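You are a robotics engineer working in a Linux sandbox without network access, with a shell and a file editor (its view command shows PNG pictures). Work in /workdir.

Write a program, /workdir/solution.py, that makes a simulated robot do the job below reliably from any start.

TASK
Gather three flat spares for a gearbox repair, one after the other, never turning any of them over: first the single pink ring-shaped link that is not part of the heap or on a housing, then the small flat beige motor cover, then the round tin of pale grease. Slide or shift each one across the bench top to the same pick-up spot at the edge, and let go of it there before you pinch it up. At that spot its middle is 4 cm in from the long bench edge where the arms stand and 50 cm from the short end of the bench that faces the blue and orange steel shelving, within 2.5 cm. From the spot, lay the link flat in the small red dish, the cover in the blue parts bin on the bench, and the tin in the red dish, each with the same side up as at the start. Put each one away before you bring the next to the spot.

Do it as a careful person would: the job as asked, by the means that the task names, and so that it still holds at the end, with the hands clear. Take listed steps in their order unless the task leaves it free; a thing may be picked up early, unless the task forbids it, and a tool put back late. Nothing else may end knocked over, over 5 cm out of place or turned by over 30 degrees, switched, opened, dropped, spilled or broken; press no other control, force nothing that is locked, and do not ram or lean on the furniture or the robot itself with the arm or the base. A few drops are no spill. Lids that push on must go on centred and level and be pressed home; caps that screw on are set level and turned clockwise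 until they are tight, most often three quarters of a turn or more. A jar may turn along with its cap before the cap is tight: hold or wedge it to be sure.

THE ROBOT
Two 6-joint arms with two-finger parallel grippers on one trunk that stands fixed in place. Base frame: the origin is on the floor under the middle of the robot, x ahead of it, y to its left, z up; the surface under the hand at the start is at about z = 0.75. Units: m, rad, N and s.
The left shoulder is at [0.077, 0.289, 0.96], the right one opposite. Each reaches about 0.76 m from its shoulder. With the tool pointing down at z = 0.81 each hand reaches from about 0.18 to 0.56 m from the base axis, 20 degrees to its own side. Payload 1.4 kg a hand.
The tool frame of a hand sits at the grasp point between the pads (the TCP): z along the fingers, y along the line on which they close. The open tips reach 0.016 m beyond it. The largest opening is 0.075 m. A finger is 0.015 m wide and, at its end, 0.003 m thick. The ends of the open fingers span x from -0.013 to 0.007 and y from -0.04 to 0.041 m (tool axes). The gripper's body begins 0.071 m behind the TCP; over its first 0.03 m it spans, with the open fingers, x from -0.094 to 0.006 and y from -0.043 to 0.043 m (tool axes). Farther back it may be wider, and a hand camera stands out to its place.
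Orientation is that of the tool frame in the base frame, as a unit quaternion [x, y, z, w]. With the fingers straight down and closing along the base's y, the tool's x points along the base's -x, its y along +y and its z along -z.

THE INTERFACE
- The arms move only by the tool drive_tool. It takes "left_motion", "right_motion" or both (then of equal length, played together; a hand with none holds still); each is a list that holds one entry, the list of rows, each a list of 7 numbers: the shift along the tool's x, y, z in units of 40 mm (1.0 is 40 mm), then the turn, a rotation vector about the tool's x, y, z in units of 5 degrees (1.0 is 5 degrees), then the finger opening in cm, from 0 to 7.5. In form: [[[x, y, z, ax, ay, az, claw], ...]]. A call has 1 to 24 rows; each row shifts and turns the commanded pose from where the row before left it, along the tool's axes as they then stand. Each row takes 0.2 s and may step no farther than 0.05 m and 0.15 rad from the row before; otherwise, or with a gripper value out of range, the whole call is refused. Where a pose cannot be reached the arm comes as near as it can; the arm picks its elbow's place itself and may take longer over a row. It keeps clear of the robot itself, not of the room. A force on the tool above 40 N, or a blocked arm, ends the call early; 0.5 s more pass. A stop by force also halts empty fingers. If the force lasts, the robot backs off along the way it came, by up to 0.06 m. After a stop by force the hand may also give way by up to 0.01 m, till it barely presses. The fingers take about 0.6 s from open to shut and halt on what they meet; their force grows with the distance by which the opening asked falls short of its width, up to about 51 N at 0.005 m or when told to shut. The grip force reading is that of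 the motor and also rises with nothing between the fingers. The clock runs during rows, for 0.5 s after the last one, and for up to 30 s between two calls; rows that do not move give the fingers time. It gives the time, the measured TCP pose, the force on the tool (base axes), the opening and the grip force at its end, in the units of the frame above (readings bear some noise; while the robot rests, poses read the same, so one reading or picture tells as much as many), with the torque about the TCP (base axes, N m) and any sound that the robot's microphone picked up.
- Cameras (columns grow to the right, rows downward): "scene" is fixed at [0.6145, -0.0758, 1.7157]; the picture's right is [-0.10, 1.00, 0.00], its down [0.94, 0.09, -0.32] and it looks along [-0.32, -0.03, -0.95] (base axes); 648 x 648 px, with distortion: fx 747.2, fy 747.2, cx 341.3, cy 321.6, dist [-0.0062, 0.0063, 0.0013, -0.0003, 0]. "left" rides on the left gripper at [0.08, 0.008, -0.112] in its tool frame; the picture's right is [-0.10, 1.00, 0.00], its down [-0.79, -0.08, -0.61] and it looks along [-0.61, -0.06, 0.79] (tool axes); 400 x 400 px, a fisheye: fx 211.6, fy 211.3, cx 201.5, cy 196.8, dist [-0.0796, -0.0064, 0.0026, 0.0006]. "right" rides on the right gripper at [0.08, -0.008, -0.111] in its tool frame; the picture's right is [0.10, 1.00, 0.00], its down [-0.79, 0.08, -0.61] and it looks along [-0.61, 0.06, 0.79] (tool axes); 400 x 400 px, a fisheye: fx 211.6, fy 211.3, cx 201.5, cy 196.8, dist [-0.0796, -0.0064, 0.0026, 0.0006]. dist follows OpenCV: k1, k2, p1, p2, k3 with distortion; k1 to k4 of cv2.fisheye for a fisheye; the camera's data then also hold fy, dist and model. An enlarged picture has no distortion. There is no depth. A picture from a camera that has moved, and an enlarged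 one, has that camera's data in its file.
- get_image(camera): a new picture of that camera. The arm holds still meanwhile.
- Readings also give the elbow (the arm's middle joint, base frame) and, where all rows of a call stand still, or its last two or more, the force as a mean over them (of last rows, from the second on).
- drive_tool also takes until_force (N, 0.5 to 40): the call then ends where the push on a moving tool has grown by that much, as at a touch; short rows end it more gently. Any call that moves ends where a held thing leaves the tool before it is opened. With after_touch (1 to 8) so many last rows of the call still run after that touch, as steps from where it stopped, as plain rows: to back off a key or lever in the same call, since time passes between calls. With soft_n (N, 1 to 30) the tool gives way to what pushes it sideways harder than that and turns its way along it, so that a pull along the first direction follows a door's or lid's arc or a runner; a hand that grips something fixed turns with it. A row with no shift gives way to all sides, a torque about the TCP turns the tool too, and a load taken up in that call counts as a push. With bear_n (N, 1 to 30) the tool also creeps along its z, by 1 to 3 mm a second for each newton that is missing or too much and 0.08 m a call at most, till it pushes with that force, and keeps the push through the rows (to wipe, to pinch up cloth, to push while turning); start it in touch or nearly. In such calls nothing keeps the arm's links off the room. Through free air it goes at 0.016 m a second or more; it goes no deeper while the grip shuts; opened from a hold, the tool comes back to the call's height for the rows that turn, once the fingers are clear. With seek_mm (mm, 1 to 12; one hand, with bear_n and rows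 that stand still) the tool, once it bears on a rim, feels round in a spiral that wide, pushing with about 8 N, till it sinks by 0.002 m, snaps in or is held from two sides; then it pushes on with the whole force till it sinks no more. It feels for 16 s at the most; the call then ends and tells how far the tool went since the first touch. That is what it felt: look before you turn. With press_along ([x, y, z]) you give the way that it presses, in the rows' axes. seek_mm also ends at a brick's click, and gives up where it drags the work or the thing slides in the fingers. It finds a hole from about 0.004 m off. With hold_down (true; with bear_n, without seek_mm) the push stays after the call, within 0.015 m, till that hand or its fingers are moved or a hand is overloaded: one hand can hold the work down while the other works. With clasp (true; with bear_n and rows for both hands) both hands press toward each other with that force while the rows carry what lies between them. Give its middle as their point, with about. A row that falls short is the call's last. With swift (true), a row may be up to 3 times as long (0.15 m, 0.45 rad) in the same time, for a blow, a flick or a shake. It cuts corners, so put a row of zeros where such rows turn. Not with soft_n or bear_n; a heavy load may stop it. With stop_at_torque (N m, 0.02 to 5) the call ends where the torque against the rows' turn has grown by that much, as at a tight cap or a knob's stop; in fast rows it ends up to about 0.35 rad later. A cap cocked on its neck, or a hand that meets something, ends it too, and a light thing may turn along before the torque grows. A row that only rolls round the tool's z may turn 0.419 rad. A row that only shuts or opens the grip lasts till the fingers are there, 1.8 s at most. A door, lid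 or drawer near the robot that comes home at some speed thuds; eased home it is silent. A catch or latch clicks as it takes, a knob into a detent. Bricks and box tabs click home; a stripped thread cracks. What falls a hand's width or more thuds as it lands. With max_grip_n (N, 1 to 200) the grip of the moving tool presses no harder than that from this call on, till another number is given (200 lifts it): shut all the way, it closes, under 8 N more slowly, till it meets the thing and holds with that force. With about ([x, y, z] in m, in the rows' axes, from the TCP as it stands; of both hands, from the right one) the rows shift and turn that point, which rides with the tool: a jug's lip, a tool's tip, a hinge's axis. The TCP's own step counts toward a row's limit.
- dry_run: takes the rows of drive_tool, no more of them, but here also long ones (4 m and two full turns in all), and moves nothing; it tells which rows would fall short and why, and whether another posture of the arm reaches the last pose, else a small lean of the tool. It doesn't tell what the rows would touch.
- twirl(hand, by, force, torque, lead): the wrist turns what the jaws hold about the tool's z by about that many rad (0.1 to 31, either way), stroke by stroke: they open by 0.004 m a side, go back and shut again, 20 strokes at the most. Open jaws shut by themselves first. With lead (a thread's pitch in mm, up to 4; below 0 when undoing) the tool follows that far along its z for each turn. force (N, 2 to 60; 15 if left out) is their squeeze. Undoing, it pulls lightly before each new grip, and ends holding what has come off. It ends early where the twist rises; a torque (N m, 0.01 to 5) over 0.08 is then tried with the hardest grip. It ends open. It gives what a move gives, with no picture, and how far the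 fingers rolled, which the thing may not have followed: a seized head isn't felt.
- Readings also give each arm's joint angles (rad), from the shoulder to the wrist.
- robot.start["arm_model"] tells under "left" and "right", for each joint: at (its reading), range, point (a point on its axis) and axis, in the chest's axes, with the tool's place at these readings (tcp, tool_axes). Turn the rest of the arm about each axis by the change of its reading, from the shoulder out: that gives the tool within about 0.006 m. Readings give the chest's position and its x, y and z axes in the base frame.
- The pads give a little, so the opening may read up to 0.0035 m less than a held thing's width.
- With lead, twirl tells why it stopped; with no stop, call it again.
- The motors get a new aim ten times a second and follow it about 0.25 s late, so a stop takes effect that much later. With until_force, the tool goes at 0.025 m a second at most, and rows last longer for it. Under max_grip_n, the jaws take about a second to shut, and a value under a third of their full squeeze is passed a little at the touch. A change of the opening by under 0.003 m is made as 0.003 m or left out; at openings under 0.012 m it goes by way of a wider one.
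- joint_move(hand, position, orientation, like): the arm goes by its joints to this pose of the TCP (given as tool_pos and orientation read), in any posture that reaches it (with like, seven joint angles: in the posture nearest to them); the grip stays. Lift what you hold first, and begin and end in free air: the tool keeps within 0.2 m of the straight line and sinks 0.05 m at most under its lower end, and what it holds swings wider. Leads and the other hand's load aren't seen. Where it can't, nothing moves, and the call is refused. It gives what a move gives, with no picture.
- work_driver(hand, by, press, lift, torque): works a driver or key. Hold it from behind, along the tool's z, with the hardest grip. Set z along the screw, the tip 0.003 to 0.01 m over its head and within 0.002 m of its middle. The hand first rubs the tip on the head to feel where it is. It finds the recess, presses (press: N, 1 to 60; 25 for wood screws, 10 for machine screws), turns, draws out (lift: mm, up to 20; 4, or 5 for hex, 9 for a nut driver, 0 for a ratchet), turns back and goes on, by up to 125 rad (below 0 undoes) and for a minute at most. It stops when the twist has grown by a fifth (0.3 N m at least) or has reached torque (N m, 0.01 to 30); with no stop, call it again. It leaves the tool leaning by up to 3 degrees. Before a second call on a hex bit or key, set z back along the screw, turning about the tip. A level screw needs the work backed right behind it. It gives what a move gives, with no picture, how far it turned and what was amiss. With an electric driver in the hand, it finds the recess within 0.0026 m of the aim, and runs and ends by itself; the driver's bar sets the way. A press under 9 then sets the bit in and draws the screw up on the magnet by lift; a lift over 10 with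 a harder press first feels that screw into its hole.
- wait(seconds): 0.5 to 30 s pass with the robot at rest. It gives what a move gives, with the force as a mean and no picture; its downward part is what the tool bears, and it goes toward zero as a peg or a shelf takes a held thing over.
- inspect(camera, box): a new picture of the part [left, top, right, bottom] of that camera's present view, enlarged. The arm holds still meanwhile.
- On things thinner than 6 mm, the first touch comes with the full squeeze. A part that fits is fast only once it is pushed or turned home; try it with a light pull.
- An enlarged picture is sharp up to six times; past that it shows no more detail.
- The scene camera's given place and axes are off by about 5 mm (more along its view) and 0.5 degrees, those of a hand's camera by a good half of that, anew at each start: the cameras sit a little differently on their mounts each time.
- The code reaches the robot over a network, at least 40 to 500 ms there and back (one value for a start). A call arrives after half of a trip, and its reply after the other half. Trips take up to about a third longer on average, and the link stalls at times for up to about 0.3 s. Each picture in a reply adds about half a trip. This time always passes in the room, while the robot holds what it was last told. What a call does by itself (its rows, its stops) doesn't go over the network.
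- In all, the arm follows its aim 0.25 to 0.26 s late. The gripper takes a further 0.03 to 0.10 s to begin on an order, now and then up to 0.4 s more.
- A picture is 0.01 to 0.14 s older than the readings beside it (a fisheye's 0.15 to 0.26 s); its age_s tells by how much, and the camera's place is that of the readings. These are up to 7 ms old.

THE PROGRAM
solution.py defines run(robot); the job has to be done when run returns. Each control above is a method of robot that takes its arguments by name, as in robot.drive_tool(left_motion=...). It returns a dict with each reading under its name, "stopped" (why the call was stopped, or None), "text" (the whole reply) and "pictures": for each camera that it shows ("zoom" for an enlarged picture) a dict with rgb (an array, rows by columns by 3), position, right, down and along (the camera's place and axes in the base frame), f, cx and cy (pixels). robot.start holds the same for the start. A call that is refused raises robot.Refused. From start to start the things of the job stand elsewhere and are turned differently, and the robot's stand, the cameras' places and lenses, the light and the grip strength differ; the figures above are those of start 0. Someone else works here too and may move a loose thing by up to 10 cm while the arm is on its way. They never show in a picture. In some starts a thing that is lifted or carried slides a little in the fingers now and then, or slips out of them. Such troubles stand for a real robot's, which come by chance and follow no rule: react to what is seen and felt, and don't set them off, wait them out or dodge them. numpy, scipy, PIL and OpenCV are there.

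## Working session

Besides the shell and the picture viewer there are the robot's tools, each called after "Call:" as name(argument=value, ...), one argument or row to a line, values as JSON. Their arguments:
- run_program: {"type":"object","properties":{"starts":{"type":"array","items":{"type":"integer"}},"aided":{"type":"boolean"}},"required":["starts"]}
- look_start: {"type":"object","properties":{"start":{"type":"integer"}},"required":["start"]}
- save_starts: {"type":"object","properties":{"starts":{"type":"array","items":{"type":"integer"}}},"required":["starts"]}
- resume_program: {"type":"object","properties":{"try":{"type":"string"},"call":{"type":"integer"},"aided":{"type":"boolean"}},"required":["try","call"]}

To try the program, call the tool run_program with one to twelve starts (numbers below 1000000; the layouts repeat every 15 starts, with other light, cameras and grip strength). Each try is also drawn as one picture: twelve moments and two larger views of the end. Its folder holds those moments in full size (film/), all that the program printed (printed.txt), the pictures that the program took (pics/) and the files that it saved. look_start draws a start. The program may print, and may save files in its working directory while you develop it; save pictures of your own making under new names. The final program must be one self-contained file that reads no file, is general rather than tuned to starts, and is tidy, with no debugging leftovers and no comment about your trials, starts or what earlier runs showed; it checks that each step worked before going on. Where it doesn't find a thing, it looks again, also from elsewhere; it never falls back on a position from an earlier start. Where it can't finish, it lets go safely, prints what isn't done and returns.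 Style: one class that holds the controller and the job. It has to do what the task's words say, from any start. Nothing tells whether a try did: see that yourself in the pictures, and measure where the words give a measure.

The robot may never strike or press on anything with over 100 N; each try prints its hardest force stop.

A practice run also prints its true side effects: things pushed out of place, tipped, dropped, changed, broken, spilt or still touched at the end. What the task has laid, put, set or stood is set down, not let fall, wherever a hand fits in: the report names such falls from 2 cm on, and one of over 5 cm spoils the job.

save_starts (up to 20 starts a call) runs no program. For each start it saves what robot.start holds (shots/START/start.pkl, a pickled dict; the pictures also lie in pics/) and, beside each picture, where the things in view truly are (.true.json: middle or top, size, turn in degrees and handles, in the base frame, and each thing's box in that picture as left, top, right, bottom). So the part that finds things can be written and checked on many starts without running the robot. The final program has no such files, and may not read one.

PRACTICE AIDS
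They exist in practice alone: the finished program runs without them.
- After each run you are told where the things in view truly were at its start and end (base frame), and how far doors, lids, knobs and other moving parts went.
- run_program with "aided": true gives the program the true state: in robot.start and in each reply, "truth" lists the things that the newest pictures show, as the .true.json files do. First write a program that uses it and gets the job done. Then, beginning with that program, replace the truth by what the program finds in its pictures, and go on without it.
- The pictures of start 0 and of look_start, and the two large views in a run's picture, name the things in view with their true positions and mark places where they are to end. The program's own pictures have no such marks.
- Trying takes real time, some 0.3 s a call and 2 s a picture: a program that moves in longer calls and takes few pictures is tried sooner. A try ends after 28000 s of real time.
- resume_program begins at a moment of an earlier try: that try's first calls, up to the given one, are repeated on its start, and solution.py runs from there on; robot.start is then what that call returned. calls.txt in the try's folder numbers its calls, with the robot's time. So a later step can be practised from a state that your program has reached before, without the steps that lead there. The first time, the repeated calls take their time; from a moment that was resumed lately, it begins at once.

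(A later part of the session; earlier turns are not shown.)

```bash
cd /workdir && sed -n 1,420p p3_job.py
```

```text
# ---------------------------------------------------------------- the controller and the job

class SpareGatherer:
    """Drives both arms through the job. A step that fails raises RuntimeError."""

    def __init__(self, robot):
        self.robot = robot
        self.readings = robot.start
        self.places = {}
        self.stowed = set()
        self.edge = None
        self.spot = None
        self.arms = {hand: SimpleNamespace(
            shape=arm_shape(robot.start["arm_model"][hand], robot.start["chest position"]),
            command=self.tool(hand), opening=FULL_OPENING, parked=False,
            shift=np.zeros(3), turn=np.eye(3), mount=np.zeros(3)) for hand in SIDES}

    # ------------------------------------------------------------ the job

    def run(self):
        try:
            self.prepare()
            for name, container in ORDER:
                self.gather(name, container)
        except (RuntimeError, self.robot.Refused) as trouble:
            print(f"Cannot go on: {trouble}.")
        self.withdraw()
        for name, container in ORDER:
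            print(f"The {name} {'lies' if name in self.stowed else 'is NOT put away'} in the {container}.")

    def prepare(self):
        """Map the bench, calibrate both hands against the map and find the pick-up spot."""
        self.withdraw()
        for _ in range(3):
            view, seen = self.survey()
            if len(seen) == len(THINGS):
                break
        views = [view] + [view for hand in SIDES for view in self.calibrate(hand)]
        for view in itertools.chain([None], self.hand_views()):
            views += [view] * bool(view)
            edge = find_long_edge(views)
            corner = None if edge is None else find_corner(views, edge)
            if corner is not None:
                inward, along = edge_axes(edge)
                self.edge, self.spot = edge, np.r_[corner + SPOT_FROM_EDGE * inward + SPOT_FROM_END * along, BENCH_Z]
                return
        raise RuntimeError("the corner of the bench is not in sight")

    def gather(self, name, container):
        """Put one spare away by way of the spot; after a mishap, go on from wherever it lies."""
        slid = False
        for _ in range(STEPS_PER_SPARE):
            try:
                self.withdraw()
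                self.locate(name, container)
                if container_at(self.places[name], self.places) == container:
                    self.stowed.add(name)
                    return
                if slid and distance(self.places[name], self.spot) < SPOT_TOLERANCE:
                    self.put_away(name, container)
                else:
                    self.slide_to_spot(name, container)
                    slid = True
            except RuntimeError as trouble:
                print(f"Trouble with the {name}: {trouble}.")
        raise RuntimeError(f"the {name} did not get into the {container}")

    def slide_to_spot(self, name, container):
        """Pinch a spare, slide it to the spot with a light push on the bench, and let go of it."""
        grip = self.hover_over(name, lambda: self.plan_slide(name, container))
        hand = grip.hand
        self.pinch(name, grip)
        self.touch(hand)
        z = self.aim(hand)[2]
        self.places[name] = under_hand(grip.path[-1], grip.held)
        self.move(hand, [at_height(pose, z) for pose in grip.path], step=0.012)
        end = poses_over(self.spot, grip.path[-1:, 3], grip.pose[4], grip.held)[0]
        self.steer(hand, end, 0.0025, axes=2)
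        self.check_hold(hand, name)
        self.release(hand, THINGS[name].opening)

    def put_away(self, name, container):
        """Pinch a spare up from the spot and set it down in its container."""
        grip = self.hover_over(name, lambda: self.plan_transfer(name, container, self.places[name], {}))
        if grip is None or distance(self.places[name], self.spot) > 2 * SPOT_TOLERANCE:
            raise RuntimeError("it is no longer at the spot")
        hand = grip.hand
        self.pinch(name, grip)
        for _ in range(4):
            goal = self.plan_release(name, container, grip).pose
            before = self.places[container]
            self.carry(name, grip, raised(goal, THINGS[container].height + CARRY_ROOM - FLOOR_THICKNESS))
            self.look_round(hand, carried=name)
            if not has_moved(container, before, self.places[container], 0.004):
                break
        else:
            raise RuntimeError(f"the {container} does not stay in its place")
        self.lower(hand, goal)
        self.touch(hand)
        self.check_hold(hand, name)
        self.places[name] = under_hand(self.pose(hand), grip.held)
        self.release(hand, self.gap(hand) + RELEASE_OPENING + 0.002)
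        self.move(hand, [at_height(goal, BENCH_Z + THINGS[container].height + HOVER)])
        if self.note(self.aligned_view(hand), name) and container_at(self.places[name], self.places) == container:
            self.stowed.add(name)

    def hover_over(self, name, plan):
        """Hover over a spare with a grip that fits what the cameras see from there, and give that grip."""
        for _ in range(4):
            grip = plan()
            if grip is None:
                raise RuntimeError("no hand can get at it")
            before = dict(self.places)
            self.travel(grip.hand, raised(grip.pose, HOVER), THINGS[name].opening)
            if not self.note(self.look_round(grip.hand), name):
                raise RuntimeError("the hand's camera does not see it")
            if not any(has_moved(other, place, self.places[other], 0.006) for other, place in before.items()):
                grip.pose = pinch_pose(name, self.places[name], *grip.pose[3:])
                return grip
        raise RuntimeError("things do not stay in their places")

    def pinch(self, name, grip):
        """Lower the open fingers round a spare and shut them on it."""
        hand, thing = grip.hand, THINGS[name]
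        self.lower(hand, grip.pose)
        if thing.tip_height == 0:
            self.touch(hand)
        else:
            self.steer(hand, grip.pose)
        before = self.places[name]
        if self.note(self.hand_view(hand), name) and has_moved(name, before, self.places[name], 0.006):
            raise RuntimeError("it is not between the fingers")
        self.set_opening(hand, 0, max_grip_n=thing.grip)
        self.check_hold(hand, name)

    def carry(self, name, grip, goal):
        """Carry a spare to a pose, no higher than the things on the way ask for."""
        hand = grip.hand
        try:
            self.move(hand, self.plan_carry(name, grip, goal), step=0.016, rest=1)
            self.check_hold(hand, name)
        finally:
            self.places[name] = at_height(under_hand(self.pose(hand), grip.held), BENCH_Z)

    def check_hold(self, hand, name):
        if not -0.006 < self.gap(hand) - THINGS[name].size[1] < 0.005:
            raise RuntimeError("the fingers do not hold it")

    def release(self, hand, opening):
        """Ease the push off, open the fingers and lift them clear."""
        self.move(hand, [raised(self.aim(hand), 0.005)])
        self.set_opening(hand, opening)
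        self.move(hand, [raised(self.aim(hand), HOVER + 0.01)], step=0.01)

    def withdraw(self):
        """Set down whatever a hand still holds, and park both arms."""
        for hand, arm in self.arms.items():
            try:
                if arm.opening == 0 and self.gap(hand) > 0.005:
                    self.touch(hand, depth=0.15)
                    self.release(hand, self.gap(hand) + RELEASE_OPENING + 0.002)
                self.park(hand)
            except (RuntimeError, self.robot.Refused) as trouble:
                print(f"The {hand} hand could not withdraw: {trouble}.")

    # ------------------------------------------------------------ planning

    def others(self, name):
        return {other: place for other, place in self.places.items() if other != name}

    def risks(self, hand, poses, name, gap, held=None):
        """For each pose, a cost for coming near other things, the robot's plate or the arm's limits."""
        arm = self.arms[hand]
        costs = strain(arm, poses)
        able = costs < 2 * RISK_LIMIT
        if able.any():
            points = outline(poses[able], name, gap, held)
            room = room_for(poses[able], points, self.others(name))
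            plate = prism_distance(points[..., 0] - arm.shift[0] - PLATE_FRONT, points[..., 2] - PLATE_TOP).min(axis=1)
            costs[able] += shortfall(room, 0.012, 0.005) + shortfall(room, 0.03, 0.04) + shortfall(plate, 0.024, 0.005)
        return np.where(able, costs, np.inf)

    def grips(self, name, place, skews=(0,)):
        """The ways to pinch a spare at a place, square to its sides or a little askew; the best first."""
        thing = THINGS[name]
        ways = [(yaw, 0) for yaw in YAWS] if name == "tin" else list(itertools.product((0, np.pi), skews))
        poses = np.array([pinch_pose(name, place, wrap(place[3] + turn + skew), lean)
                          for turn, skew in ways for lean in LEANS])
        awkward = np.array([10 * skew ** 2 + thing.lean_cost * lean ** 2 for _, skew in ways for lean in LEANS])
        grips = []
        for hand in SIDES:
            risks = self.risks(hand, poses, name, thing.opening)
            grips += [SimpleNamespace(hand=hand, pose=pose, held=in_hand(pose, place), cost=risk + extra)
                      for pose, risk, extra in zip(poses, risks, awkward) if risk < RISK_LIMIT]
        return sorted(grips, key=lambda grip: grip.cost)

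    def plan_release(self, name, container, grip):
        """The best pose for setting a held spare down in a container, leaving room for the spares to come."""
        box, place, thing = THINGS[container], self.places[container], THINGS[name]
        slack = (np.array(box.foot) - thing.size[1]) / 2 - WALL_THICKNESS
        grid = [(x * slack[0], y * slack[1], FLOOR_THICKNESS)
                for x in np.linspace(-0.9, 0.9, 17) for y in np.linspace(-0.8, 0.8, 7)]
        poses = poses_over(put(np.array(grid), place), wrap(place[3] + YAWS), grip.pose[4], grip.held)
        costs = self.risks(grip.hand, poses, name, thing.size[1] + RELEASE_OPENING, grip.held)
        for later, home in ORDER[ORDER.index((name, container)) + 1:]:
            if home == container:
                offset = (box.foot[0] - THINGS[later].size[0]) / 2 - WALL_THICKNESS - 0.005
                ends = put(np.array([[offset, 0, FLOOR_THICKNESS], [-offset, 0, FLOOR_THICKNESS]]), place)
                foot = load_outline(poses, name, grip.held)
                room = np.maximum(*[room_for(poses, foot, {later: np.r_[end, 0, 1]}) for end in ends])
                costs += shortfall(room, 0.012, 0.005)
        return SimpleNamespace(pose=poses[costs.argmin()], cost=costs.min())

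    def plan_transfer(self, name, container, place, release_costs):
        """The best grip for taking a spare from a place to its container, or None; release_costs is a memo."""
        best = None
        for grip in self.grips(name, place):
            if best and grip.cost >= best.cost:
                break
            key = (grip.hand, grip.pose[4], round(grip.held[0], 4))
            if key not in release_costs:
                release_costs[key] = self.plan_release(name, container, grip).cost
            grip.cost += release_costs[key]
            if best is None or grip.cost < best.cost:
                best = grip
        return best

    def plan_slide(self, name, container):
        """The best grip, with its path, for sliding a spare to the spot so that it can be put away from there."""
        place, release_costs = self.places[name], {}
        transfers = [self.plan_transfer(name, container, np.r_[self.spot, place[3] + turn, place[4]], release_costs)
                     for turn in YAWS]
        later = np.array([transfer.cost if transfer else np.inf for transfer in transfers])
        options = []
        for grip in self.grips(name, place, SKEWS):
            ends = poses_over(self.spot, grip.pose[3] + YAWS, grip.pose[4], grip.held)
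            risks = self.risks(grip.hand, ends, name, THINGS[name].opening, grip.held)
            costs = grip.cost + risks + later + 0.2 * np.abs(YAWS)
            options += [(cost, grip, end) for cost, end, risk in zip(costs, ends, risks) if risk < RISK_LIMIT]
        best = None
        for cost, grip, end in sorted(options, key=lambda option: option[0])[:30]:
            if best and cost >= best.cost - 0.5:
                break
            path_cost, path = self.plan_path(name, grip, end)
            if best is None or cost + path_cost < best.cost:
                best = SimpleNamespace(**{**vars(grip), "cost": cost + path_cost, "path": path})
        return best

    def plan_path(self, name, grip, end):
        """The best way, with its cost, for a spare that slides from its grip to a pose by one bend."""
        start, inward = grip.pose, edge_axes(self.edge)[0]
        aside = heading(np.arctan2(end[0] - start[0], start[1] - end[1]))
        best = (np.inf, None)
        for share, detour in itertools.product((0.5, 0.1, 0.9), (0, 0.025, -0.025, 0.05, -0.05, 0.08, -0.08, 0.12, -0.12)):
            for turned in (share, 0, 1):
                bend = start + (end - start) * [share, share, share, turned, 0] + np.r_[detour * aside, 0, 0, 0]
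                poses = np.vstack([between(start, bend, 0.012), between(bend, end, 0.012)])
                risks = self.risks(grip.hand, poses, name, THINGS[name].size[1], grip.held)
                risks += shortfall((poses[:, :2] - self.edge[0, :2]) @ inward, 0.034, 0.005)
                cost = risks.max() + 0.1 * risks.sum() + 0.012 * len(poses)
                if cost < best[0] - 0.05:
                    best = (cost, np.array([bend, end]))
            if best[0] < 0.5:
                break
        return best

    def plan_carry(self, name, grip, goal):
        """Poses that lift a spare and bring it to a pose, rising only to pass over what is in the way."""
        start = self.pose(grip.hand)
        start = np.r_[start[:2], max(start[2], grip.pose[2] + CARRY_ROOM), start[3], goal[4]]
        poses = np.vstack([start, between(start, at_height(goal, start[2]), 0.012)])
        needed = np.r_[poses[:-1, 2], goal[2]]
        for z in np.arange(start[2], TRAVEL_Z + 0.02, 0.004):
            poses[:, 2] = z
            room = room_for(poses, outline(poses, name, THINGS[name].size[1], grip.held), self.others(name))
            needed = np.where(room < CARRY_ROOM - 0.004, np.maximum(needed, z + 0.004), needed)
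        steps = np.arange(len(poses))
        poses[:, 2] = (needed - 0.012 * np.maximum(np.abs(steps[:, None] - steps) - 1, 0)).max(axis=1)
        return np.vstack([poses, goal])

    # ------------------------------------------------------------ looking

    def survey(self, carried=None):
        """Look at the bench from above and note what has moved; gives the view and the things in sight."""
        view = make_view(self.robot.get_image(camera="scene")["pictures"]["scene"])
        seen = set()
        for name in THINGS:
            for blob in self.candidates(view, name)[:3] if name != carried else ():
                if self.still_there(view, name, blob) or self.note(self.close_up(view, name, blob.place), name):
                    seen.add(name)
                    break
        return view, seen

    def close_up(self, view, name, place):
        """An enlarged scene view of a thing and some bench top round it."""
        container = container_at(place, self.places)
        if container and not THINGS[name].hollow:
            name, place = container, self.places[container]
        box = box_round(view, place[:3], 0.7 * THINGS[name].size[0] + 0.04)
        return make_view(self.robot.inspect(camera="scene", box=box)["pictures"]["zoom"])

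    def candidates(self, view, name):
        """The blobs that may be a thing; those in easy reach and near its last place come first."""
        blobs = list(find(view, name, self.places))
        for blob in blobs:
            reach = min(distance(blob.place, arm.shape.base) for arm in self.arms.values()) - THINGS[name].size[0] / 2
            away = distance(blob.place, self.places[name]) if name in self.places else abs(blob.place[1]) - 0.18
            blob.score = blob.overlap - 2 * max(reach - 0.53, 0) - 2 * max(away - 0.13, 0)
        return sorted((blob for blob in blobs if blob.score > 0.45), key=lambda blob: -blob.score)

    def still_there(self, view, name, blob):
        return name in self.places and not has_moved(name, blob.place, self.places[name], 0.002) or (
            name in self.places and overlap(view, name, self.places[name], blob) > blob.overlap - 0.03)

    def note(self, view, name):
        """Take a thing's place from a view, if it surely shows there."""
        blobs = [blob for blob in self.candidates(view, name) if blob.overlap > SURE]
        if blobs:
            self.places[name] = blobs[0].place
        return bool(blobs)

    def locate(self, name, container):
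        """Find a spare and its container: from above, or else with the hands' cameras."""
        missing = {name, container} - self.stowed - self.survey()[1]
        if missing:
            missing -= self.survey()[1]
        views = self.hand_views()
        while missing and (view := next(views, None)):
            missing = {other for other in missing if not self.note(view, other)}
        if missing:
            raise RuntimeError(f"the {' and the '.join(missing)} cannot be seen")

    def look_round(self, hand, carried=None):
        """Note what has moved, and give the hand's view fitted to the map."""
        self.survey(carried)
        return self.aligned_view(hand, carried=carried)

    def hand_views(self):
        """Views of the bench from several poses of either hand."""
        for hand in sorted(SIDES, key=SIDES.get):
            for pose in LOOK_POSES:
                self.travel(hand, self.mirrored(hand, pose), FULL_OPENING)
                yield self.aligned_view(hand)

    def hand_view(self, hand):
        """A hand camera's view, set into the map by the readings and the calibration."""
        arm = self.arms[hand]
        view = make_view(self.robot.get_image(camera=hand)["pictures"][hand])
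        position, axes = self.tool(hand)
        view.position += axes @ arm.mount
        move_view(view, position + axes @ TIP_IN_TOOL, arm.shift, arm.turn)
        return view

    def aligned_view(self, hand, carried=None):
        view = self.hand_view(hand)
        self.align(hand, view, FINE_ERROR, carried)
        return view

    def align(self, hand, view, error, carried=None):
        """Fit a hand's view to the map and correct its calibration by that; gives the number of landmarks."""
        arm, pivot = self.arms[hand], self.pose(hand)[:3]
        margin = int(view.focal[0] * (error[0] / 0.2 + 2 * error[1]))
        borders = {name: border_near(view, name, self.places, margin) for name in self.others(carried)}
        bodies = {name: (put(THINGS[name].body, self.places[name]), border)
                  for name, border in borders.items() if border is not None}
        edge_pixels = long_edge_pixels(view) if self.edge is not None else np.zeros((0, 2))
        while bodies:
            shift, turn, misfits = fit_camera(view, pivot, bodies, self.edge, edge_pixels, error)
            worst = max(misfits, key=misfits.get)
            if misfits[worst] < 1.5:
                if np.linalg.norm(shift) > 4 * error[0]:
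                    break
                move_view(view, pivot, shift, turn)
                arm.shift, arm.turn = arm.shift + shift, turn @ arm.turn
                return len(misfits)
            if bodies.pop(worst, None) is None:
                edge_pixels = edge_pixels[:0]
        return 0

    def calibrate(self, hand):
        """Find how a hand's camera sits and how far its readings are from the map; gives two fitted views."""
        views = []
        for pose in LOOK_POSES:
            self.travel(hand, self.mirrored(hand, pose), FULL_OPENING)
            if not self.arms[hand].mount.any():
                self.measure_mount(hand)
            view = self.hand_view(hand)
            if self.align(hand, view, RAW_ERROR) >= 2:
                views.append(view)
            if len(views) == 2:
                return views
        raise RuntimeError(f"the {hand} hand's camera cannot be fitted to the bench")

    def measure_mount(self, hand):
        """Find from the fingertips in its picture how far a hand's camera is from its stated position."""
        position, axes = self.tool(hand)
        view = make_view(self.robot.get_image(camera=hand)["pictures"][hand])
        box = box_round(view, position + axes @ TIP_CORNER_IN_TOOL, 0.05)
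        view = make_view(self.robot.inspect(camera=hand, box=box)["pictures"]["zoom"])
        camera = camera_from_fingertips(view, axes, self.gap(hand))
        stated = (view.position - position) @ axes
        if camera is not None and np.linalg.norm(camera - stated) < 0.015:
            self.arms[hand].mount = camera - stated

    # ------------------------------------------------------------ moving

    @staticmethod
    def mirrored(hand, pose):
        return pose * [1, SIDES[hand], 1, SIDES[hand], 1]

    def tool(self, hand):
        """The position and the axes of a tool as they are read."""
        return (np.array(self.readings[f"{hand}_tool_pos"], float),
                Rotation.from_quat(self.readings[f"{hand}_orientation"]).as_matrix())

    def gap(self, hand):
        return self.readings[f"{hand}_finger_gap"]

    def in_map(self, hand, position, axes):
```

```bash
cd /workdir && sed -n 421,900p p3_job.py; cat dev_tail.py; cat replay.py; cat pic.py
```

```text
        arm = self.arms[hand]
        yaw, pitch, _ = Rotation.from_matrix(arm.turn @ axes @ HAND_TO_TOOL).as_euler("ZYX")
        return np.r_[position + axes @ TIP_IN_TOOL + arm.shift, yaw, -pitch]

    def pose(self, hand):
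        """Where a hand is."""
        return self.in_map(hand, *self.tool(hand))

    def aim(self, hand):
        """Where a hand is told to be."""
        return self.in_map(hand, *self.arms[hand].command)

    def rows_to(self, hand, pose):
        """The rows that take a hand's command to a pose."""
        arm = self.arms[hand]
        position, axes = arm.command
        new_axes = arm.turn.T @ hand_axes(pose) @ HAND_TO_TOOL
        arm.command = (pose[:3] - arm.shift - new_axes @ TIP_IN_TOOL, new_axes)
        shift, turn = arm.command[0] - position, Rotation.from_matrix(axes.T @ new_axes).as_rotvec()
        count = int(max(np.linalg.norm(shift) / MAX_SHIFT, np.linalg.norm(turn) / MAX_TURN)) + 1
        turns = Rotation.from_rotvec(np.outer(np.arange(count) / count, turn)).as_matrix()
        return [[*(shift / count @ axes @ so_far / 0.04), *(np.degrees(turn / count) / 5)] for so_far in turns]

    def drive(self, hand, rows, **options):
        arm = self.arms[hand]
        arm.parked = False
        for first in range(0, len(rows), MAX_ROWS):
            motion = [[float(value) for value in (*row, arm.opening * 100)] for row in rows[first:first + MAX_ROWS]]
            self.readings = self.robot.drive_tool(**{f"{hand}_motion": [motion]}, **options)
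            if self.readings["stopped"]:
                arm.command = self.tool(hand)
                raise RuntimeError(f"the {hand} hand stopped ({self.readings['stopped']})")

    def move(self, hand, goals, step=0.03, rest=0):
        """Send a hand through poses in straight lines, at a step a row."""
        rows = [row for goal in goals for pose in between(self.aim(hand), goal, step)
                for row in self.rows_to(hand, pose)]
        self.drive(hand, rows + [[0] * 6] * rest)

    def set_opening(self, hand, opening, **options):
        self.arms[hand].opening = opening
        self.drive(hand, [[0] * 6] * 2, **options)

    def travel(self, hand, goal, opening):
        """Go to a pose with the other arm parked, by way of a height that clears all things."""
        self.park(next(other for other in SIDES if other != hand))
        self.fly(hand, goal, opening)

    def park(self, hand):
        if not self.arms[hand].parked:
            self.fly(hand, self.mirrored(hand, PARK_POSE), FULL_OPENING)
            self.arms[hand].parked = True

    def fly(self, hand, goal, opening):
        if self.aim(hand)[2] < TRAVEL_Z - 0.005:
            self.move(hand, [at_height(self.aim(hand), TRAVEL_Z)], step=0.02)
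        self.arms[hand].opening = opening
        self.move(hand, [at_height(goal, max(goal[2], TRAVEL_Z)), goal], rest=1)

    def steer(self, hand, goal, tolerance=0.0015, axes=3):
        """Bring a hand to a pose nearby, by aiming past it as far as the soft joints lag."""
        for _ in range(5):
            error = (goal - self.pose(hand))[:axes]
            if np.abs(error).max() < tolerance:
                return
            aim = np.r_[self.aim(hand)[:3], goal[3:]]
            aim[:axes] = goal[:axes] + np.clip(aim[:axes] + error - goal[:axes], -MAX_LAG, MAX_LAG)
            self.move(hand, [aim], step=0.01)
        if np.abs(goal - self.pose(hand))[:axes].max() > 0.005:
            raise RuntimeError(f"the {hand} hand is held up")

    def lower(self, hand, goal):
        """Lower a hand in a plumb line until it is just over a pose."""
        for height, tolerance in ((0.055, 0.005), (0.026, 0.0025), (0.014, 0.002), (0.005, 0.0015)):
            if self.pose(hand)[2] > goal[2] + height + 0.002:
                self.steer(hand, raised(goal, height), tolerance)

    def touch(self, hand, depth=0.024):
        """Go down in small steps until the hand no longer follows them."""
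        step = 0.003
        heights = [self.pose(hand)[2]]
        for _ in range(round(depth / step)):
            self.move(hand, [raised(self.aim(hand), -step)])
            heights.append(self.pose(hand)[2])
            if len(heights) > 2 and heights[-3] - heights[-1] < 0.8 * step and heights[-1] - self.aim(hand)[2] > 0.006:
                return
        raise RuntimeError(f"the {hand} hand does not meet the surface")


def run(robot):
    SpareGatherer(robot).run()


# ================= development only =================
import pickle, time, traceback, functools
NAME={'crank link':'link','motor cover':'cover','grease tin':'tin','reject dish':'dish','pin bin':'bin'}
DEV=[]; CALLS=[]; TRUE={}
def say(*a): DEV.append(' '.join(str(x) for x in a))
def mm(v): return '['+' '.join(f'{x*1000:.1f}' for x in v)+']'
def pp(p): return '['+' '.join(f'{x*1000:.1f}' for x in p[:3])+f' {np.degrees(p[3]):.0f} {np.degrees(p[4]):.0f}]'
def pl(p): return '['+' '.join(f'{x*1000:.1f}' for x in p[:3])+f' {np.degrees(wrap(p[3])):.0f} {p[4]:.0f}]'
def truth(r):
    out=''
    for t in r.get('truth') or []:
        if t['name'] in NAME and 'centre' in t:
            n=NAME[t['name']]; v=np.r_[t['centre'],t.get('yaw',0),t.get('tilt',0)]
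            if n not in TRUE or np.abs((v-TRUE[n])*[1000,1000,1000,.5,.5]).max()>0.8:
                out+=f' |{n} {mm(v[:3])} y{v[3]:.0f} t{v[4]:.0f}'; TRUE[n]=v
        if 'strip' in t['name'] and 'spot' not in TRUE:
            TRUE['spot']=np.array([t['top'][0]-.135+.04,t['top'][1]-.85+.5]); out+=f" |spot {mm(TRUE['spot'])}"
    return out
class Spy:
    def __init__(s,robot): s._r=robot; s.start=robot.start; s.Refused=robot.Refused; s.job=None; CALLS.append(('start',{},robot.start)); say('start',truth(robot.start))
    def __getattr__(s,name):
        def call(**kw):
            r=getattr(s._r,name)(**kw); CALLS.append((name,kw,r)); j=s.job
            if name=='drive_tool':
                h='left' if 'left_motion' in kw else 'right'
                p=j.in_map(h,np.array(r[h+'_tool_pos']),Rotation.from_quat(r[h+'_orientation']).as_matrix())
                say(f'    {len(CALLS)-1} t{r["time_s"]:.0f} {h[0]} n{len(kw[h+"_motion"][0])}',pp(p),'lag',mm((p-j.aim(h))[:3]),f'g{r[h+"_finger_gap"]*1000:.1f}/{r[h+"_grasp_force"]:.0f} F',np.round(r[h+'_wrist_force']).astype(int),r['stopped'] or '',truth(r))
            else: say(f'    {len(CALLS)-1} {name}',*kw.values(),truth(r))
            return r
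        return call
def traced(name,show):
    f=getattr(SpareGatherer,name)
    @functools.wraps(f)
    def g(self,*a,**k):
        t=time.process_time()
        if show is None: say('==',name,*[x for x in a if isinstance(x,str)])
        try: r=f(self,*a,**k)
        except RuntimeError as e: say('  !!',name,e); raise
        if show: say('  ',name,show(self,r,*a,**k),f'({time.process_time()-t:.1f}s)')
        return r
    setattr(SpareGatherer,name,g)
def rel(j,n): return pl(j.places[n])+(' d'+mm(j.places[n][:2]-TRUE[n][:2]) if n in TRUE else '')
for n in ('slide_to_spot','put_away','pinch','carry','release','withdraw','calibrate','locate'): traced(n,None)
traced('plan_slide',lambda j,r,*a: r and f'{r.hand} {pp(r.pose)} cost {r.cost:.1f} path '+' '.join(pp(p) for p in r.path))
traced('hover_over',lambda j,r,*a: f'{r.hand} {pp(r.pose)} cost {r.cost:.1f}')
traced('prepare',lambda j,r: f'spot {mm(j.spot)} edge {mm(j.edge[:,0])} mounts '+' '.join(mm(a.mount) for a in j.arms.values())+' spot err '+(mm(j.spot[:2]-TRUE['spot']-np.mean([j.places[n][:2]-TRUE[n][:2] for n in ('link','cover') if n in TRUE and n in j.places],axis=0)) if 'spot' in TRUE else ''))
traced('survey',lambda j,r,*a,**k: ' '.join(f'{n}{"" if n in r[1] else "?"}{rel(j,n)}' for n in j.places))
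traced('note',lambda j,r,v,n: f'{n} {r} '+(rel(j,n) if r else '')+' cands '+' '.join(f'{b.overlap:.2f}/{b.score:.2f}' for b in j.candidates(v,n)))
traced('align',lambda j,r,h,*a,**k: f'{h} n={r} shift {mm(j.arms[h].shift)} turn {np.round(Rotation.from_matrix(j.arms[h].turn).as_rotvec(degrees=True),1)}')
_fit=fit_camera
def fit_camera(view,pivot,bodies,edge,ep,spread):
    r=_fit(view,pivot,bodies,edge,ep,spread); say('     fit',mm(r[0]),np.round(Rotation.from_matrix(r[1]).as_rotvec(degrees=True),1),{k:(len(bodies[k][1]) if k in bodies else len(ep),round(v,1)) for k,v in r[2].items()}); return r
_fc=find_corner
def find_corner(views,edge):
    inward,along=edge_axes(edge); starts=[edge[0,:2]+i*inward for i in np.arange(0.02,0.25,0.008)]
    for v in views:
        p=on_level(v,trace_edge(v,starts,-0.45*along),BENCH_Z); e=on_level(v,long_edge_pixels(v),BENCH_Z)
        say('     corner',len(p),mm(np.percentile((p[:,:2]-edge[0,:2])@along,[10,50,90])) if len(p) else '','edge',len(e),mm(np.percentile((e[:,:2]-edge[0,:2])@inward,[10,50,90])) if len(e) else '')
    return _fc(views,edge)
def run(robot):
    spy=Spy(robot); j=SpareGatherer(spy); spy.job=j
    try: j.run()
    except Exception: say(traceback.format_exc()); print(traceback.format_exc()[-600:])
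    finally:
        open('dev.txt','w').write('\n'.join(DEV)+'\n')
        pickle.dump([(n,k,{**r,'pictures':{c:{**p,'rgb':None} for c,p in (r.get('pictures') or {}).items()}}) for n,k,r in CALLS],open('log.pkl','wb'))
"""replay.py RUNDIR : run the current dev solution on the logged replies until its calls differ."""
import sys, pickle, importlib.util
import glob, cv2
def attach(L,run):
    files=sorted(f for f in glob.glob(run+'/pics/*.png') if '/000_' not in f); k=0
    for n,kw,r in L[1:]:
        for c,p in r['pictures'].items():
            assert files[k].endswith(c+'.png'),(files[k],c); p['rgb']=cv2.imread(files[k])[...,::-1].copy(); p['file']=files[k]; k+=1
class End(BaseException): pass
class Replay:
    replay=True
    class Refused(Exception): pass
    def __init__(s,run,stop=10**9): s.L=pickle.load(open(run+'/log.pkl','rb')); s.start=s.L[0][2]; s.k=0; s.stop=stop; attach(s.L,run)
    def __getattr__(s,name):
        def call(**kw):
            s.k+=1
            if s.k>=len(s.L) or s.k>s.stop or s.L[s.k][0]!=name: raise End(f'{s.k} {name}')
            return s.L[s.k][2]
        return call
def job_at(run,stop):
    import solution as S
    S.DEV.clear(); S.CALLS.clear(); S.TRUE.clear()
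    r=Replay(run,stop); spy=S.Spy(r); j=S.SpareGatherer(spy); spy.job=j; views=[]
    mk=S.make_view
    def keep(p): v=mk(p); v.rgb=p['rgb']; v.call=r.k; views.append(v); return v
    S.make_view=keep
    try: j.run()
    except End: pass
    finally: S.make_view=mk
    return j,{v.call:v for v in views},S
if __name__=='__main__':
    j,v,S=job_at(sys.argv[1],int(sys.argv[2]) if len(sys.argv)>2 else 10**9); print('\n'.join(S.DEV))
"""pic.py RUN call[,call...] [size] : montage of the pictures taken at those calls -> view/a.png"""
import sys, pickle, cv2, numpy as np
from replay import attach
run=sys.argv[1]; L=pickle.load(open(run+'/log.pkl','rb')); attach(L,run); size=int(sys.argv[3]) if len(sys.argv)>3 else 600
ims=[]
for k in map(int,sys.argv[2].split(',')):
    p=list(L[k][2]['pictures'].values())[0]; im=cv2.resize(p['rgb'][...,::-1],(size,size),interpolation=cv2.INTER_CUBIC).copy()
    cv2.putText(im,str(k),(5,22),0,.7,(0,255,0),2); ims.append(im)
n=min(len(ims),1800//size if len(ims)!=4 else 2); ims+=[np.zeros_like(ims[0])]*(-len(ims)%n)
cv2.imwrite('view/a.png',np.vstack([np.hstack(ims[i:i+n]) for i in range(0,len(ims),n)]))
```

```bash
cd /workdir && cut -c1-200 runs/010_start0/dev.txt | sed -n 1,190p
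```

```text
start  |link [416.0 -78.0 752.0] y80 t0 |spot [300.0 -100.0] |cover [291.0 -13.0 756.0] y-152 t0 |tin [350.0 65.0 760.0] y-95 t0 |dish [484.0 13.0 762.0] y74 t0 |bin [555.0 -252.0 787.0] y93 t0
== withdraw
    1 t3 l n14 [248.0 448.5 986.7 -0 0] lag [-2.0 -1.5 1.7] g74.9/0 F [-2 -3 -2]  
    2 t6 r n11 [246.3 -450.0 984.7 -0 -0] lag [-3.7 0.0 -0.3] g74.9/0 F [-2  2 -2]  
    3 get_image scene 
    4 inspect scene [339, 392, 507, 560] 
   note dish True [484.8 17.3 750.0 -107 1] d[0.8 4.3] cands 0.98/0.98 (0.1s)
    5 inspect scene [71, 373, 345, 647] 
   note bin True [553.6 -249.0 750.0 2 1] d[-1.4 3.0] cands 0.97/0.97 (0.1s)
    6 inspect scene [311, 372, 404, 464] 
   note link True [417.5 -72.3 750.0 95 1] d[1.5 5.7] cands 0.95/0.95 (0.3s)
    7 inspect scene [356, 272, 472, 388] 
   note cover True [290.5 -6.9 750.0 27 1] d[-0.5 6.1] cands 0.97/0.97 (0.1s)
    8 inspect scene [418, 327, 521, 430] 
   note tin True [350.5 71.0 750.0 40 1] d[0.5 6.0] cands 0.99/0.99 (0.0s)
   survey dish[484.8 17.3 750.0 -107 1] d[0.8 4.3] bin[553.6 -249.0 750.0 2 1] d[-1.4 3.0] link[417.5 -72.3 750.0 95 1] d[1.5 5.7] cover[290.5 -6.9 750.0 27 1] d[-0.5 6.1] tin[350.5 71.0 750.0 40 1] d
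== calibrate left
    9 t11 l n7 [290.4 328.7 933.7 -0 0] lag [0.4 -1.3 3.7] g74.9/0 F [0 0 0]  
    10 get_image left 
    11 inspect left [127, 95, 270, 238] 
    12 get_image left 
     fit [1.7 11.6 8.8] [ 0.1 -1.3 -0.2] {'dish': (69, 0.4), 'bin': (79, 0.5), 'link': (18, 0.2), 'cover': (58, 0.3), 'tin': (61, 0.2)}
   align left n=5 shift [1.7 11.6 8.8] turn [ 0.1 -1.3 -0.2] (0.1s)
    13 t14 l n8 [308.2 183.5 911.7 -17 -0] lag [-1.8 3.5 1.7] g74.9/0 F [-1  2 -1]  
    14 get_image left 
     fit [-3.2 -6.3 -4.3] [-0.1 -0.5  0.1] {'dish': (67, 0.3), 'bin': (77, 0.3), 'link': (12, 0.1), 'cover': (74, 0.5), 'tin': (73, 0.3)}
   align left n=5 shift [-1.5 5.2 4.5] turn [-0.  -1.8 -0.1] (0.1s)
== calibrate right
    15 t17 l n12 [249.5 447.1 981.8 0 0] lag [-0.5 -2.9 -3.2] g74.9/0 F [-3 -2 -2]  
    16 t20 r n7 [292.2 -331.0 932.8 0 1] lag [2.2 -1.0 2.8] g74.9/0 F [0 0 1]  
    17 get_image right 
    18 inspect right [130, 97, 273, 240] 
    19 get_image right 
     fit [-2.9 7.4 4.7] [ 0.8 -3.  -1.9] {'dish': (77, 52.5), 'bin': (76, 0.2), 'link': (17, 0.2), 'cover': (79, 0.1), 'tin': (68, 0.1)}
     fit [-3.0 7.3 4.5] [ 0.8 -3.  -1.9] {'bin': (76, 0.2), 'link': (17, 0.2), 'cover': (79, 0.1), 'tin': (68, 0.1)}
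   align right n=4 shift [-3.0 7.3 4.5] turn [ 0.8 -3.  -1.9] (0.2s)
    20 t22 r n7 [312.1 -180.6 908.4 17 -0] lag [2.1 -0.6 -1.6] g74.9/0 F [-3 -2 -1]  
    21 get_image right 
     fit [2.1 3.0 -1.9] [1.  1.3 0.2] {'dish': (55, 0.5), 'bin': (64, 0.1), 'link': (23, 0.1), 'cover': (80, 0.2), 'tin': (66, 0.1)}
   align right n=5 shift [-0.9 10.4 2.6] turn [ 1.8 -1.7 -1.7] (0.1s)
     corner 0  edge 61 [-0.8 -0.1 1.5]
     corner 0  edge 50 [-1.3 -0.9 -0.3]
     corner 0  edge 60 [-0.7 -0.1 0.2]
     corner 29 [-299.2 -298.4 -109.7] edge 47 [-0.5 -0.1 0.7]
     corner 13 [nan nan nan] edge 73 [-0.6 0.6 1.4]
    22 t26 r n8 [291.3 -327.4 928.3 -0 -0] lag [1.3 2.6 -1.7] g74.9/0 F [2 0 0]  
    23 get_image right 
     fit [-0.8 -2.3 0.4] [-0.9 -1.4 -0.1] {'dish': (67, 0.5), 'bin': (71, 0.2), 'link': (19, 0.2), 'cover': (78, 0.1), 'tin': (69, 0.1)}
   align right n=5 shift [-1.7 8.1 3.0] turn [ 0.9 -3.1 -1.7] (0.1s)
     corner 0  edge 61 [-0.8 -0.1 1.5]
     corner 0  edge 50 [-1.3 -0.9 -0.3]
     corner 0  edge 60 [-0.8 -0.2 0.2]
     corner 29 [-299.2 -298.4 -109.7] edge 47 [-0.6 -0.1 0.6]
     corner 13 [nan nan nan] edge 73 [-0.6 0.5 1.3]
     corner 29 [-297.9 -297.2 -114.3] edge 46 [0.0 0.2 0.5]
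   prepare spot [298.4 -98.5 750.0] edge [256.8 261.7] mounts [3.2 -0.9 -1.0] [1.9 0.8 0.6] spot err [-2.1 -4.4] (3.4s)
== withdraw
    24 t28 r n7 [250.6 -450.0 984.4 -0 0] lag [0.6 -0.0 -0.6] g74.9/0 F [-2  2 -2]  
== locate link dish
    25 get_image scene 
   survey dish[484.8 17.3 750.0 -107 1] d[0.8 4.3] bin[553.6 -249.0 750.0 2 1] d[-1.4 3.0] link[417.5 -72.3 750.0 95 1] d[1.5 5.7] cover[290.5 -6.9 750.0 27 1] d[-0.5 6.1] tin[350.5 71.0 750.0 40 1] d
== slide_to_spot link dish
   plan_slide right [417.1 -68.4 750.0 95 0] cost 4.4 path [357.6 -81.5 750.0 95 0] [298.1 -94.6 750.0 95 0] (2.2s)
    26 t36 r n19 [419.1 -69.2 791.1 95 0] lag [2.0 -0.8 6.1] g27.8/0 F [0 0 1]  
    27 get_image scene 
   survey dish[484.8 17.3 750.0 -107 1] d[0.8 4.3] bin[553.6 -249.0 750.0 2 1] d[-1.4 3.0] link?[417.5 -72.3 750.0 95 1] d[1.5 5.7] cover?[290.5 -6.9 750.0 27 1] d[-0.5 6.1] tin[350.5 71.0 750.0 40 1]
    28 get_image right 
     fit [-0.1 -0.3 -3.0] [ 1.5  1.3 -0.3] {'dish': (76, 0.1), 'bin': (70, 0.3), 'link': (31, 0.6), 'cover': (72, 0.2), 'edge': (14, 0.1)}
   align right n=5 shift [-1.8 7.8 -0.0] turn [ 2.4 -1.8 -2.1] (0.2s)
   note link True [417.5 -71.9 750.0 95 1] d[1.5 6.1] cands 0.88/0.88 (0.1s)
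   hover_over right [417.1 -67.9 750.0 95 0] cost 4.4 (2.9s)
== pinch link
    29 t38 r n2 [418.3 -68.0 776.6 95 1] lag [3.1 -0.9 6.7] g27.8/0 F [-3 -1  2]  
    30 t39 r n2 [417.2 -67.4 763.0 95 1] lag [3.2 -0.3 5.8] g27.8/0 F [-3 -2  3]  
    31 t40 r n1 [416.6 -67.7 754.2 95 1] lag [2.7 -0.1 5.0] g27.8/0 F [-2 -2  2]  
    32 t41 r n1 [417.1 -67.8 751.8 95 1] lag [3.2 -0.2 5.6] g27.8/0 F [-2 -2  2]  
    33 t42 r n1 [417.2 -67.9 751.8 95 1] lag [3.3 -0.3 8.6] g27.8/0 F [-1  0  3]  
    34 get_image right 
   note link True [417.4 -72.8 750.0 96 1] d[1.4 5.2] cands 0.87/0.87 (0.2s)
    35 t44 r n2 [418.5 -67.5 751.6 95 1] lag [4.6 0.1 8.4] g15.1/13 F [0 1 3]   |link [416.0 -78.0 752.0] y78 t0
    36 t45 r n1 [418.3 -67.1 751.5 95 1] lag [4.4 0.5 11.3] g15.1/13 F [-1 -1  4]  
    37 t46 r n1 [418.3 -67.2 751.3 95 0] lag [4.4 0.3 14.1] g15.1/14 F [0 0 6]  
    38 t49 r n11 [332.4 -76.8 751.7 96 2] lag [34.3 17.8 14.4] g14.0/14 F [5 2 5]   |link [331.0 -86.0 753.0] y60 t5
    39 t50 r n3 [320.9 -83.8 751.5 96 4] lag [38.8 26.8 14.3] g14.0/14 F [4 3 6]   |link [319.0 -92.0 753.0] y60 t6
    40 t51 r n1 [320.8 -83.9 751.5 96 4] lag [38.7 26.7 14.3] g14.0/14 F [4 3 8]  
    41 t52 r n1 [320.8 -83.9 751.5 96 4] lag [38.7 26.7 14.3] g14.0/14 F [5 3 7]  
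    42 t53 r n1 [320.8 -83.9 751.5 96 4] lag [38.7 26.7 14.3] g14.0/15 F [4 3 7]  
    43 t54 r n1 [320.7 -83.9 751.5 96 4] lag [38.6 26.7 14.3] g14.0/14 F [4 3 8]  
  !! slide_to_spot the right hand is held up
== withdraw
    44 t55 r n1 [320.6 -83.7 751.4 96 4] lag [38.5 26.9 17.2] g14.0/14 F [4 2 9]  
    45 t56 r n1 [320.7 -83.7 751.2 96 4] lag [38.6 26.9 20.0] g14.0/14 F [ 3  2 12]  
== release right
    46 t56 r n1 [320.8 -83.9 751.4 96 4] lag [38.7 26.7 15.2] g14.0/14 F [3 2 8]  
    47 t58 r n2 [323.1 -83.7 752.2 96 4] lag [41.1 26.9 16.0] g22.6/0 F [3 3 7]   |link [319.0 -92.0 752.0] y59 t0
    48 t59 r n5 [282.0 -116.7 777.2 96 -1] lag [-0.1 -6.1 -4.0] g23.1/0 F [ 0  0 -3]   |link [310.0 -100.0 752.0] y58 t0
    49 t61 r n4 [281.7 -116.1 850.6 96 -1] lag [-0.4 -5.6 -4.4] g23.1/0 F [ 2  0 -2]  
    50 t64 r n15 [249.2 -448.6 985.1 0 0] lag [-0.8 1.4 0.1] g74.9/0 F [-2  2 -2]  
== locate link dish
    51 get_image scene 
    52 inspect scene [303, 294, 393, 384] 
   note link True [311.1 -94.9 750.0 74 1] d[1.1 5.1] cands 0.92/0.92 (0.2s)
   survey dish[484.8 17.3 750.0 -107 1] d[0.8 4.3] bin[553.6 -249.0 750.0 2 1] d[-1.4 3.0] link[311.1 -94.9 750.0 74 1] d[1.1 5.1] cover[290.5 -6.9 750.0 27 1] d[-0.5 6.1] tin[350.5 71.0 750.0 40 1] d
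== slide_to_spot link dish
   plan_slide right [312.2 -91.0 750.0 74 0] cost 4.1 path [305.9 -92.9 750.0 74 0] [299.6 -94.7 750.0 74 0] (2.1s)
    53 t72 r n17 [315.7 -89.6 789.4 74 0] lag [3.4 1.5 4.4] g26.8/0 F [ 1 -1  1]  
    54 get_image scene 
   survey dish[484.8 17.3 750.0 -107 1] d[0.8 4.3] bin[553.6 -249.0 750.0 2 1] d[-1.4 3.0] link?[311.1 -94.9 750.0 74 1] d[1.1 5.1] cover?[290.5 -6.9 750.0 27 1] d[-0.5 6.1] tin[350.5 71.0 750.0 40 1]
    55 get_image right 
     fit [-1.7 2.1 -0.2] [0.  0.2 0.1] {'dish': (72, 0.1), 'bin': (57, 0.2), 'link': (31, 0.7), 'cover': (51, 0.5), 'tin': (61, 0.1), 'edge': (13, 0.3)}
   align right n=6 shift [-3.5 9.9 -0.2] turn [ 2.4 -1.6 -2. ] (0.2s)
   note link True [311.2 -95.6 750.0 73 1] d[1.2 4.4] cands 0.86/0.86 (0.3s)
   hover_over right [312.4 -91.8 750.0 74 0] cost 4.1 (2.9s)
== pinch link
    56 t74 r n2 [311.8 -90.9 776.4 74 0] lag [2.8 2.3 4.8] g26.8/0 F [2 1 2]  
    57 t76 r n2 [311.4 -91.1 764.6 74 0] lag [1.9 3.0 5.4] g26.8/0 F [0 0 2]  
    58 t76 r n1 [312.0 -93.1 754.8 74 0] lag [1.5 1.6 5.2] g26.8/0 F [1 0 1]  
    59 t77 r n1 [312.6 -92.9 751.5 74 0] lag [2.0 1.9 4.9] g26.8/0 F [-1  1  4]  
    60 t78 r n1 [312.4 -92.6 751.5 74 0] lag [1.8 2.2 7.9] g26.8/0 F [-1 -1  5]  
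    61 t79 r n1 [312.7 -92.9 751.4 74 0] lag [2.1 1.9 10.8] g26.8/0 F [-2  0  6]  
    62 get_image right 
   note link True [311.5 -97.7 750.0 74 1] d[1.5 2.3] cands 0.92/0.92 (0.2s)
    63 t81 r n2 [314.0 -92.7 751.4 74 0] lag [3.5 2.1 10.8] g15.1/13 F [-1  1  7]   |link [311.0 -100.0 752.0] y56 t0
    64 t82 r n1 [313.9 -92.5 751.3 74 0] lag [3.4 2.3 13.7] g15.1/12 F [-2  0  8]   |link [310.0 -100.0 752.0] y56 t0
    65 t83 r n1 [313.8 -92.5 751.2 74 0] lag [3.3 2.3 16.6] g15.1/12 F [-2 -1 10]  
    66 t84 r n2 [312.6 -91.4 751.4 74 1] lag [13.0 3.3 16.8] g14.8/12 F [ 3  2 11]   |link [310.0 -101.0 752.0] y55 t1
    67 t85 r n2 [311.7 -91.4 751.6 74 2] lag [25.2 6.6 17.0] g14.8/11 F [5 1 9]   |link [310.0 -101.0 752.0] y55 t4
    68 t86 r n1 [311.6 -91.8 751.7 74 3] lag [28.0 9.5 17.1] g14.8/11 F [ 5  2 10]  
    69 t87 r n1 [311.6 -92.1 751.5 74 3] lag [28.0 12.2 16.9] g14.6/10 F [ 3  3 10]  
    70 t88 r n1 [311.8 -92.6 751.5 74 3] lag [28.2 14.3 16.9] g14.6/11 F [ 3  2 11]  
    71 t89 r n1 [312.4 -93.6 751.6 74 4] lag [28.8 15.5 16.9] g14.6/11 F [ 2  3 11]   |link [310.0 -101.0 753.0] y54 t5
  !! slide_to_spot the right hand is held up
== withdraw
    72 t89 r n1 [312.5 -93.3 751.4 74 4] lag [28.9 15.8 19.7] g14.6/10 F [ 4  3 12]  
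    73 t90 r n1 [312.6 -93.3 751.3 74 4] lag [29.0 15.8 22.6] g14.6/10 F [ 1  1 14]  
== release right
    74 t91 r n1 [311.8 -93.0 751.6 74 4] lag [28.2 16.1 17.9] g14.3/10 F [3 3 9]   |link [309.0 -101.0 753.0] y50 t5
    75 t92 r n2 [315.0 -93.7 751.9 74 4] lag [31.4 15.4 18.3] g23.1/0 F [ 2  2 11]   |link [309.0 -101.0 752.0] y50 t0
    76 t94 r n5 [282.4 -113.8 773.3 74 -1] lag [-1.1 -4.8 -5.4] g23.4/0 F [ 2  0 -2]   |link [298.0 -101.0 752.0] y42 t0
    77 t95 r n4 [283.1 -112.5 849.8 74 -1] lag [-0.5 -3.4 -5.2] g23.4/0 F [ 0 -1 -2]  
    78 t99 r n15 [249.4 -450.3 985.3 -0 0] lag [-0.6 -0.3 0.3] g74.6/0 F [-2  2 -2]  
== locate link dish
    79 get_image scene 
    80 inspect scene [303, 286, 393, 375] 
   note link True [299.0 -95.9 750.0 58 1] d[1.0 5.1] cands 0.93/0.93 (0.1s)
   survey dish[484.8 17.3 750.0 -107 1] d[0.8 4.3] bin[553.6 -249.0 750.0 2 1] d[-1.4 3.0] link[299.0 -95.9 750.0 58 1] d[1.0 5.1] cover[290.5 -6.9 750.0 27 1] d[-0.5 6.1] tin[350.5 71.0 750.0 40 1] d
== slide_to_spot link dish
   plan_slide right [301.1 -92.5 750.0 58 0] cost 4.1 path [300.8 -93.8 750.0 58 0] [300.5 -95.1 750.0 58 0] (2.1s)
    81 t107 r n17 [302.5 -92.2 793.5 58 0] lag [1.4 0.3 8.5] g27.3/0 F [0 1 2]  
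    82 get_image scene 
   survey dish[484.8 17.3 750.0 -107 1] d[0.8 4.3] bin[553.6 -249.0 750.0 2 1] d[-1.4 3.0] link?[299.0 -95.9 750.0 58 1] d[1.0 5.1] cover?[290.5 -6.9 750.0 27 1] d[-0.5 6.1] tin[350.5 71.0 750.0 40 1]
    83 get_image right 
     fit [-0.4 1.5 0.7] [0.  0.2 0.2] {'dish': (55, 0.2), 'bin': (64, 0.2), 'link': (31, 0.7), 'cover': (53, 0.1), 'edge': (46, 0.1)}
   align right n=5 shift [-3.9 11.4 0.5] turn [ 2.5 -1.4 -1.7] (0.2s)
   note link True [299.1 -95.9 750.0 57 1] d[1.1 5.1] cands 0.89/0.89 (0.2s)
   hover_over right [301.2 -92.6 750.0 58 0] cost 4.1 (2.8s)
== pinch link
    84 t109 r n2 [301.9 -91.6 774.4 58 0] lag [2.1 1.3 6.9] g27.3/0 F [1 1 2]  
    85 t110 r n2 [301.7 -92.0 763.1 58 0] lag [2.5 1.9 6.0] g27.3/0 F [0 0 2]  
    86 t111 r n1 [301.4 -93.7 754.7 58 0] lag [2.6 0.8 5.7] g27.3/0 F [-2 -2  3]  
    87 t112 r n1 [301.5 -93.3 752.1 58 0] lag [2.7 1.2 6.1] g27.3/0 F [-2  0  3]  
    88 t112 r n1 [301.3 -93.0 752.0 58 0] lag [2.5 1.5 9.0] g27.3/0 F [ 0 -1  5]  
    89 t113 r n1 [301.3 -93.0 751.9 58 0] lag [2.5 1.5 11.9] g27.3/0 F [-1 -1  7]  
    90 get_image right 
   note link True [298.4 -96.2 750.0 59 1] d[0.4 4.8] cands 0.91/0.91 (0.1s)
    91 t116 r n2 [302.0 -93.2 751.9 58 0] lag [3.2 1.3 11.9] g15.1/10 F [1 1 6]  
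    92 t117 r n1 [302.1 -93.3 751.8 58 0] lag [3.3 1.2 14.8] g15.1/11 F [1 2 9]  
    93 t118 r n1 [302.0 -93.1 751.7 58 0] lag [3.2 1.4 17.7] g15.1/11 F [-1  0 10]  
    94 t119 r n2 [302.1 -93.3 751.7 58 0] lag [1.5 1.9 17.7] g15.1/11 F [-1  1 10]  
== release right
    95 t120 r n1 [302.2 -93.3 752.0 58 0] lag [1.6 1.9 13.0] g15.1/11 F [0 3 7]  
    96 t121 r n2 [304.6 -94.6 751.9 58 0] lag [4.0 0.6 12.9] g28.1/0 F [0 0 7]  
    97 t122 r n5 [298.7 -98.6 780.8 58 -1] lag [-1.9 -3.5 -3.2] g28.1/0 F [ 2  2 -3]  
== withdraw
    98 t124 r n4 [298.7 -99.0 852.1 58 -1] lag [-1.9 -3.9 -2.9] g28.1/0 F [-1 -1 -2]  
    99 t128 r n15 [249.1 -451.7 984.9 -0 0] lag [-0.9 -1.7 -0.1] g74.6/0 F [-3  2 -1]  
== locate link dish
    100 get_image scene 
    101 inspect scene [303, 286, 393, 375] 
   note link True [299.2 -96.2 750.0 55 1] d[1.2 4.8] cands 0.93/0.93 (0.1s)
   survey dish[484.8 17.3 750.0 -107 1] d[0.8 4.3] bin[553.6 -249.0 750.0 2 1] d[-1.4 3.0] link[299.2 -96.2 750.0 55 1] d[1.2 4.8] cover[290.5 -6.9 750.0 27 1] d[-0.5 6.1] tin[350.5 71.0 750.0 40 1] d
== put_away link dish
    102 t135 l n23 [304.3 -94.7 793.9 -124 17] lag [2.8 -1.8 7.3] g27.8/0 F [1 0 2]  
    103 get_image scene 
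   survey dish[484.8 17.3 750.0 -107 1] d[0.8 4.3] bin[553.6 -249.0 750.0 2 1] d[-1.4 3.0] link?[299.2 -96.2 750.0 55 1] d[1.2 4.8] cover[290.5 -6.9 750.0 27 1] d[-0.5 6.1] tin[350.5 71.0 750.0 40 1] 
    104 get_image left 
     fit [-1.7 -1.6 -2.7] [-0.7  1.7 -0.4] {'bin': (73, 0.3), 'link': (29, 0.9), 'cover': (74, 0.3), 'edge': (23, 10.1)}
     fit [-2.2 -2.0 -3.9] [ 0.1  0.4 -0.2] {'bin': (73, 0.2), 'link': (29, 0.7), 'cover': (74, 0.3)}
   align left n=3 shift [-3.7 3.2 0.6] turn [ 0.1 -1.4 -0.4] (0.3s)
   note link True [299.9 -95.4 750.0 56 1] d[1.9 5.6] cands 0.87/0.87 (0.1s)
```

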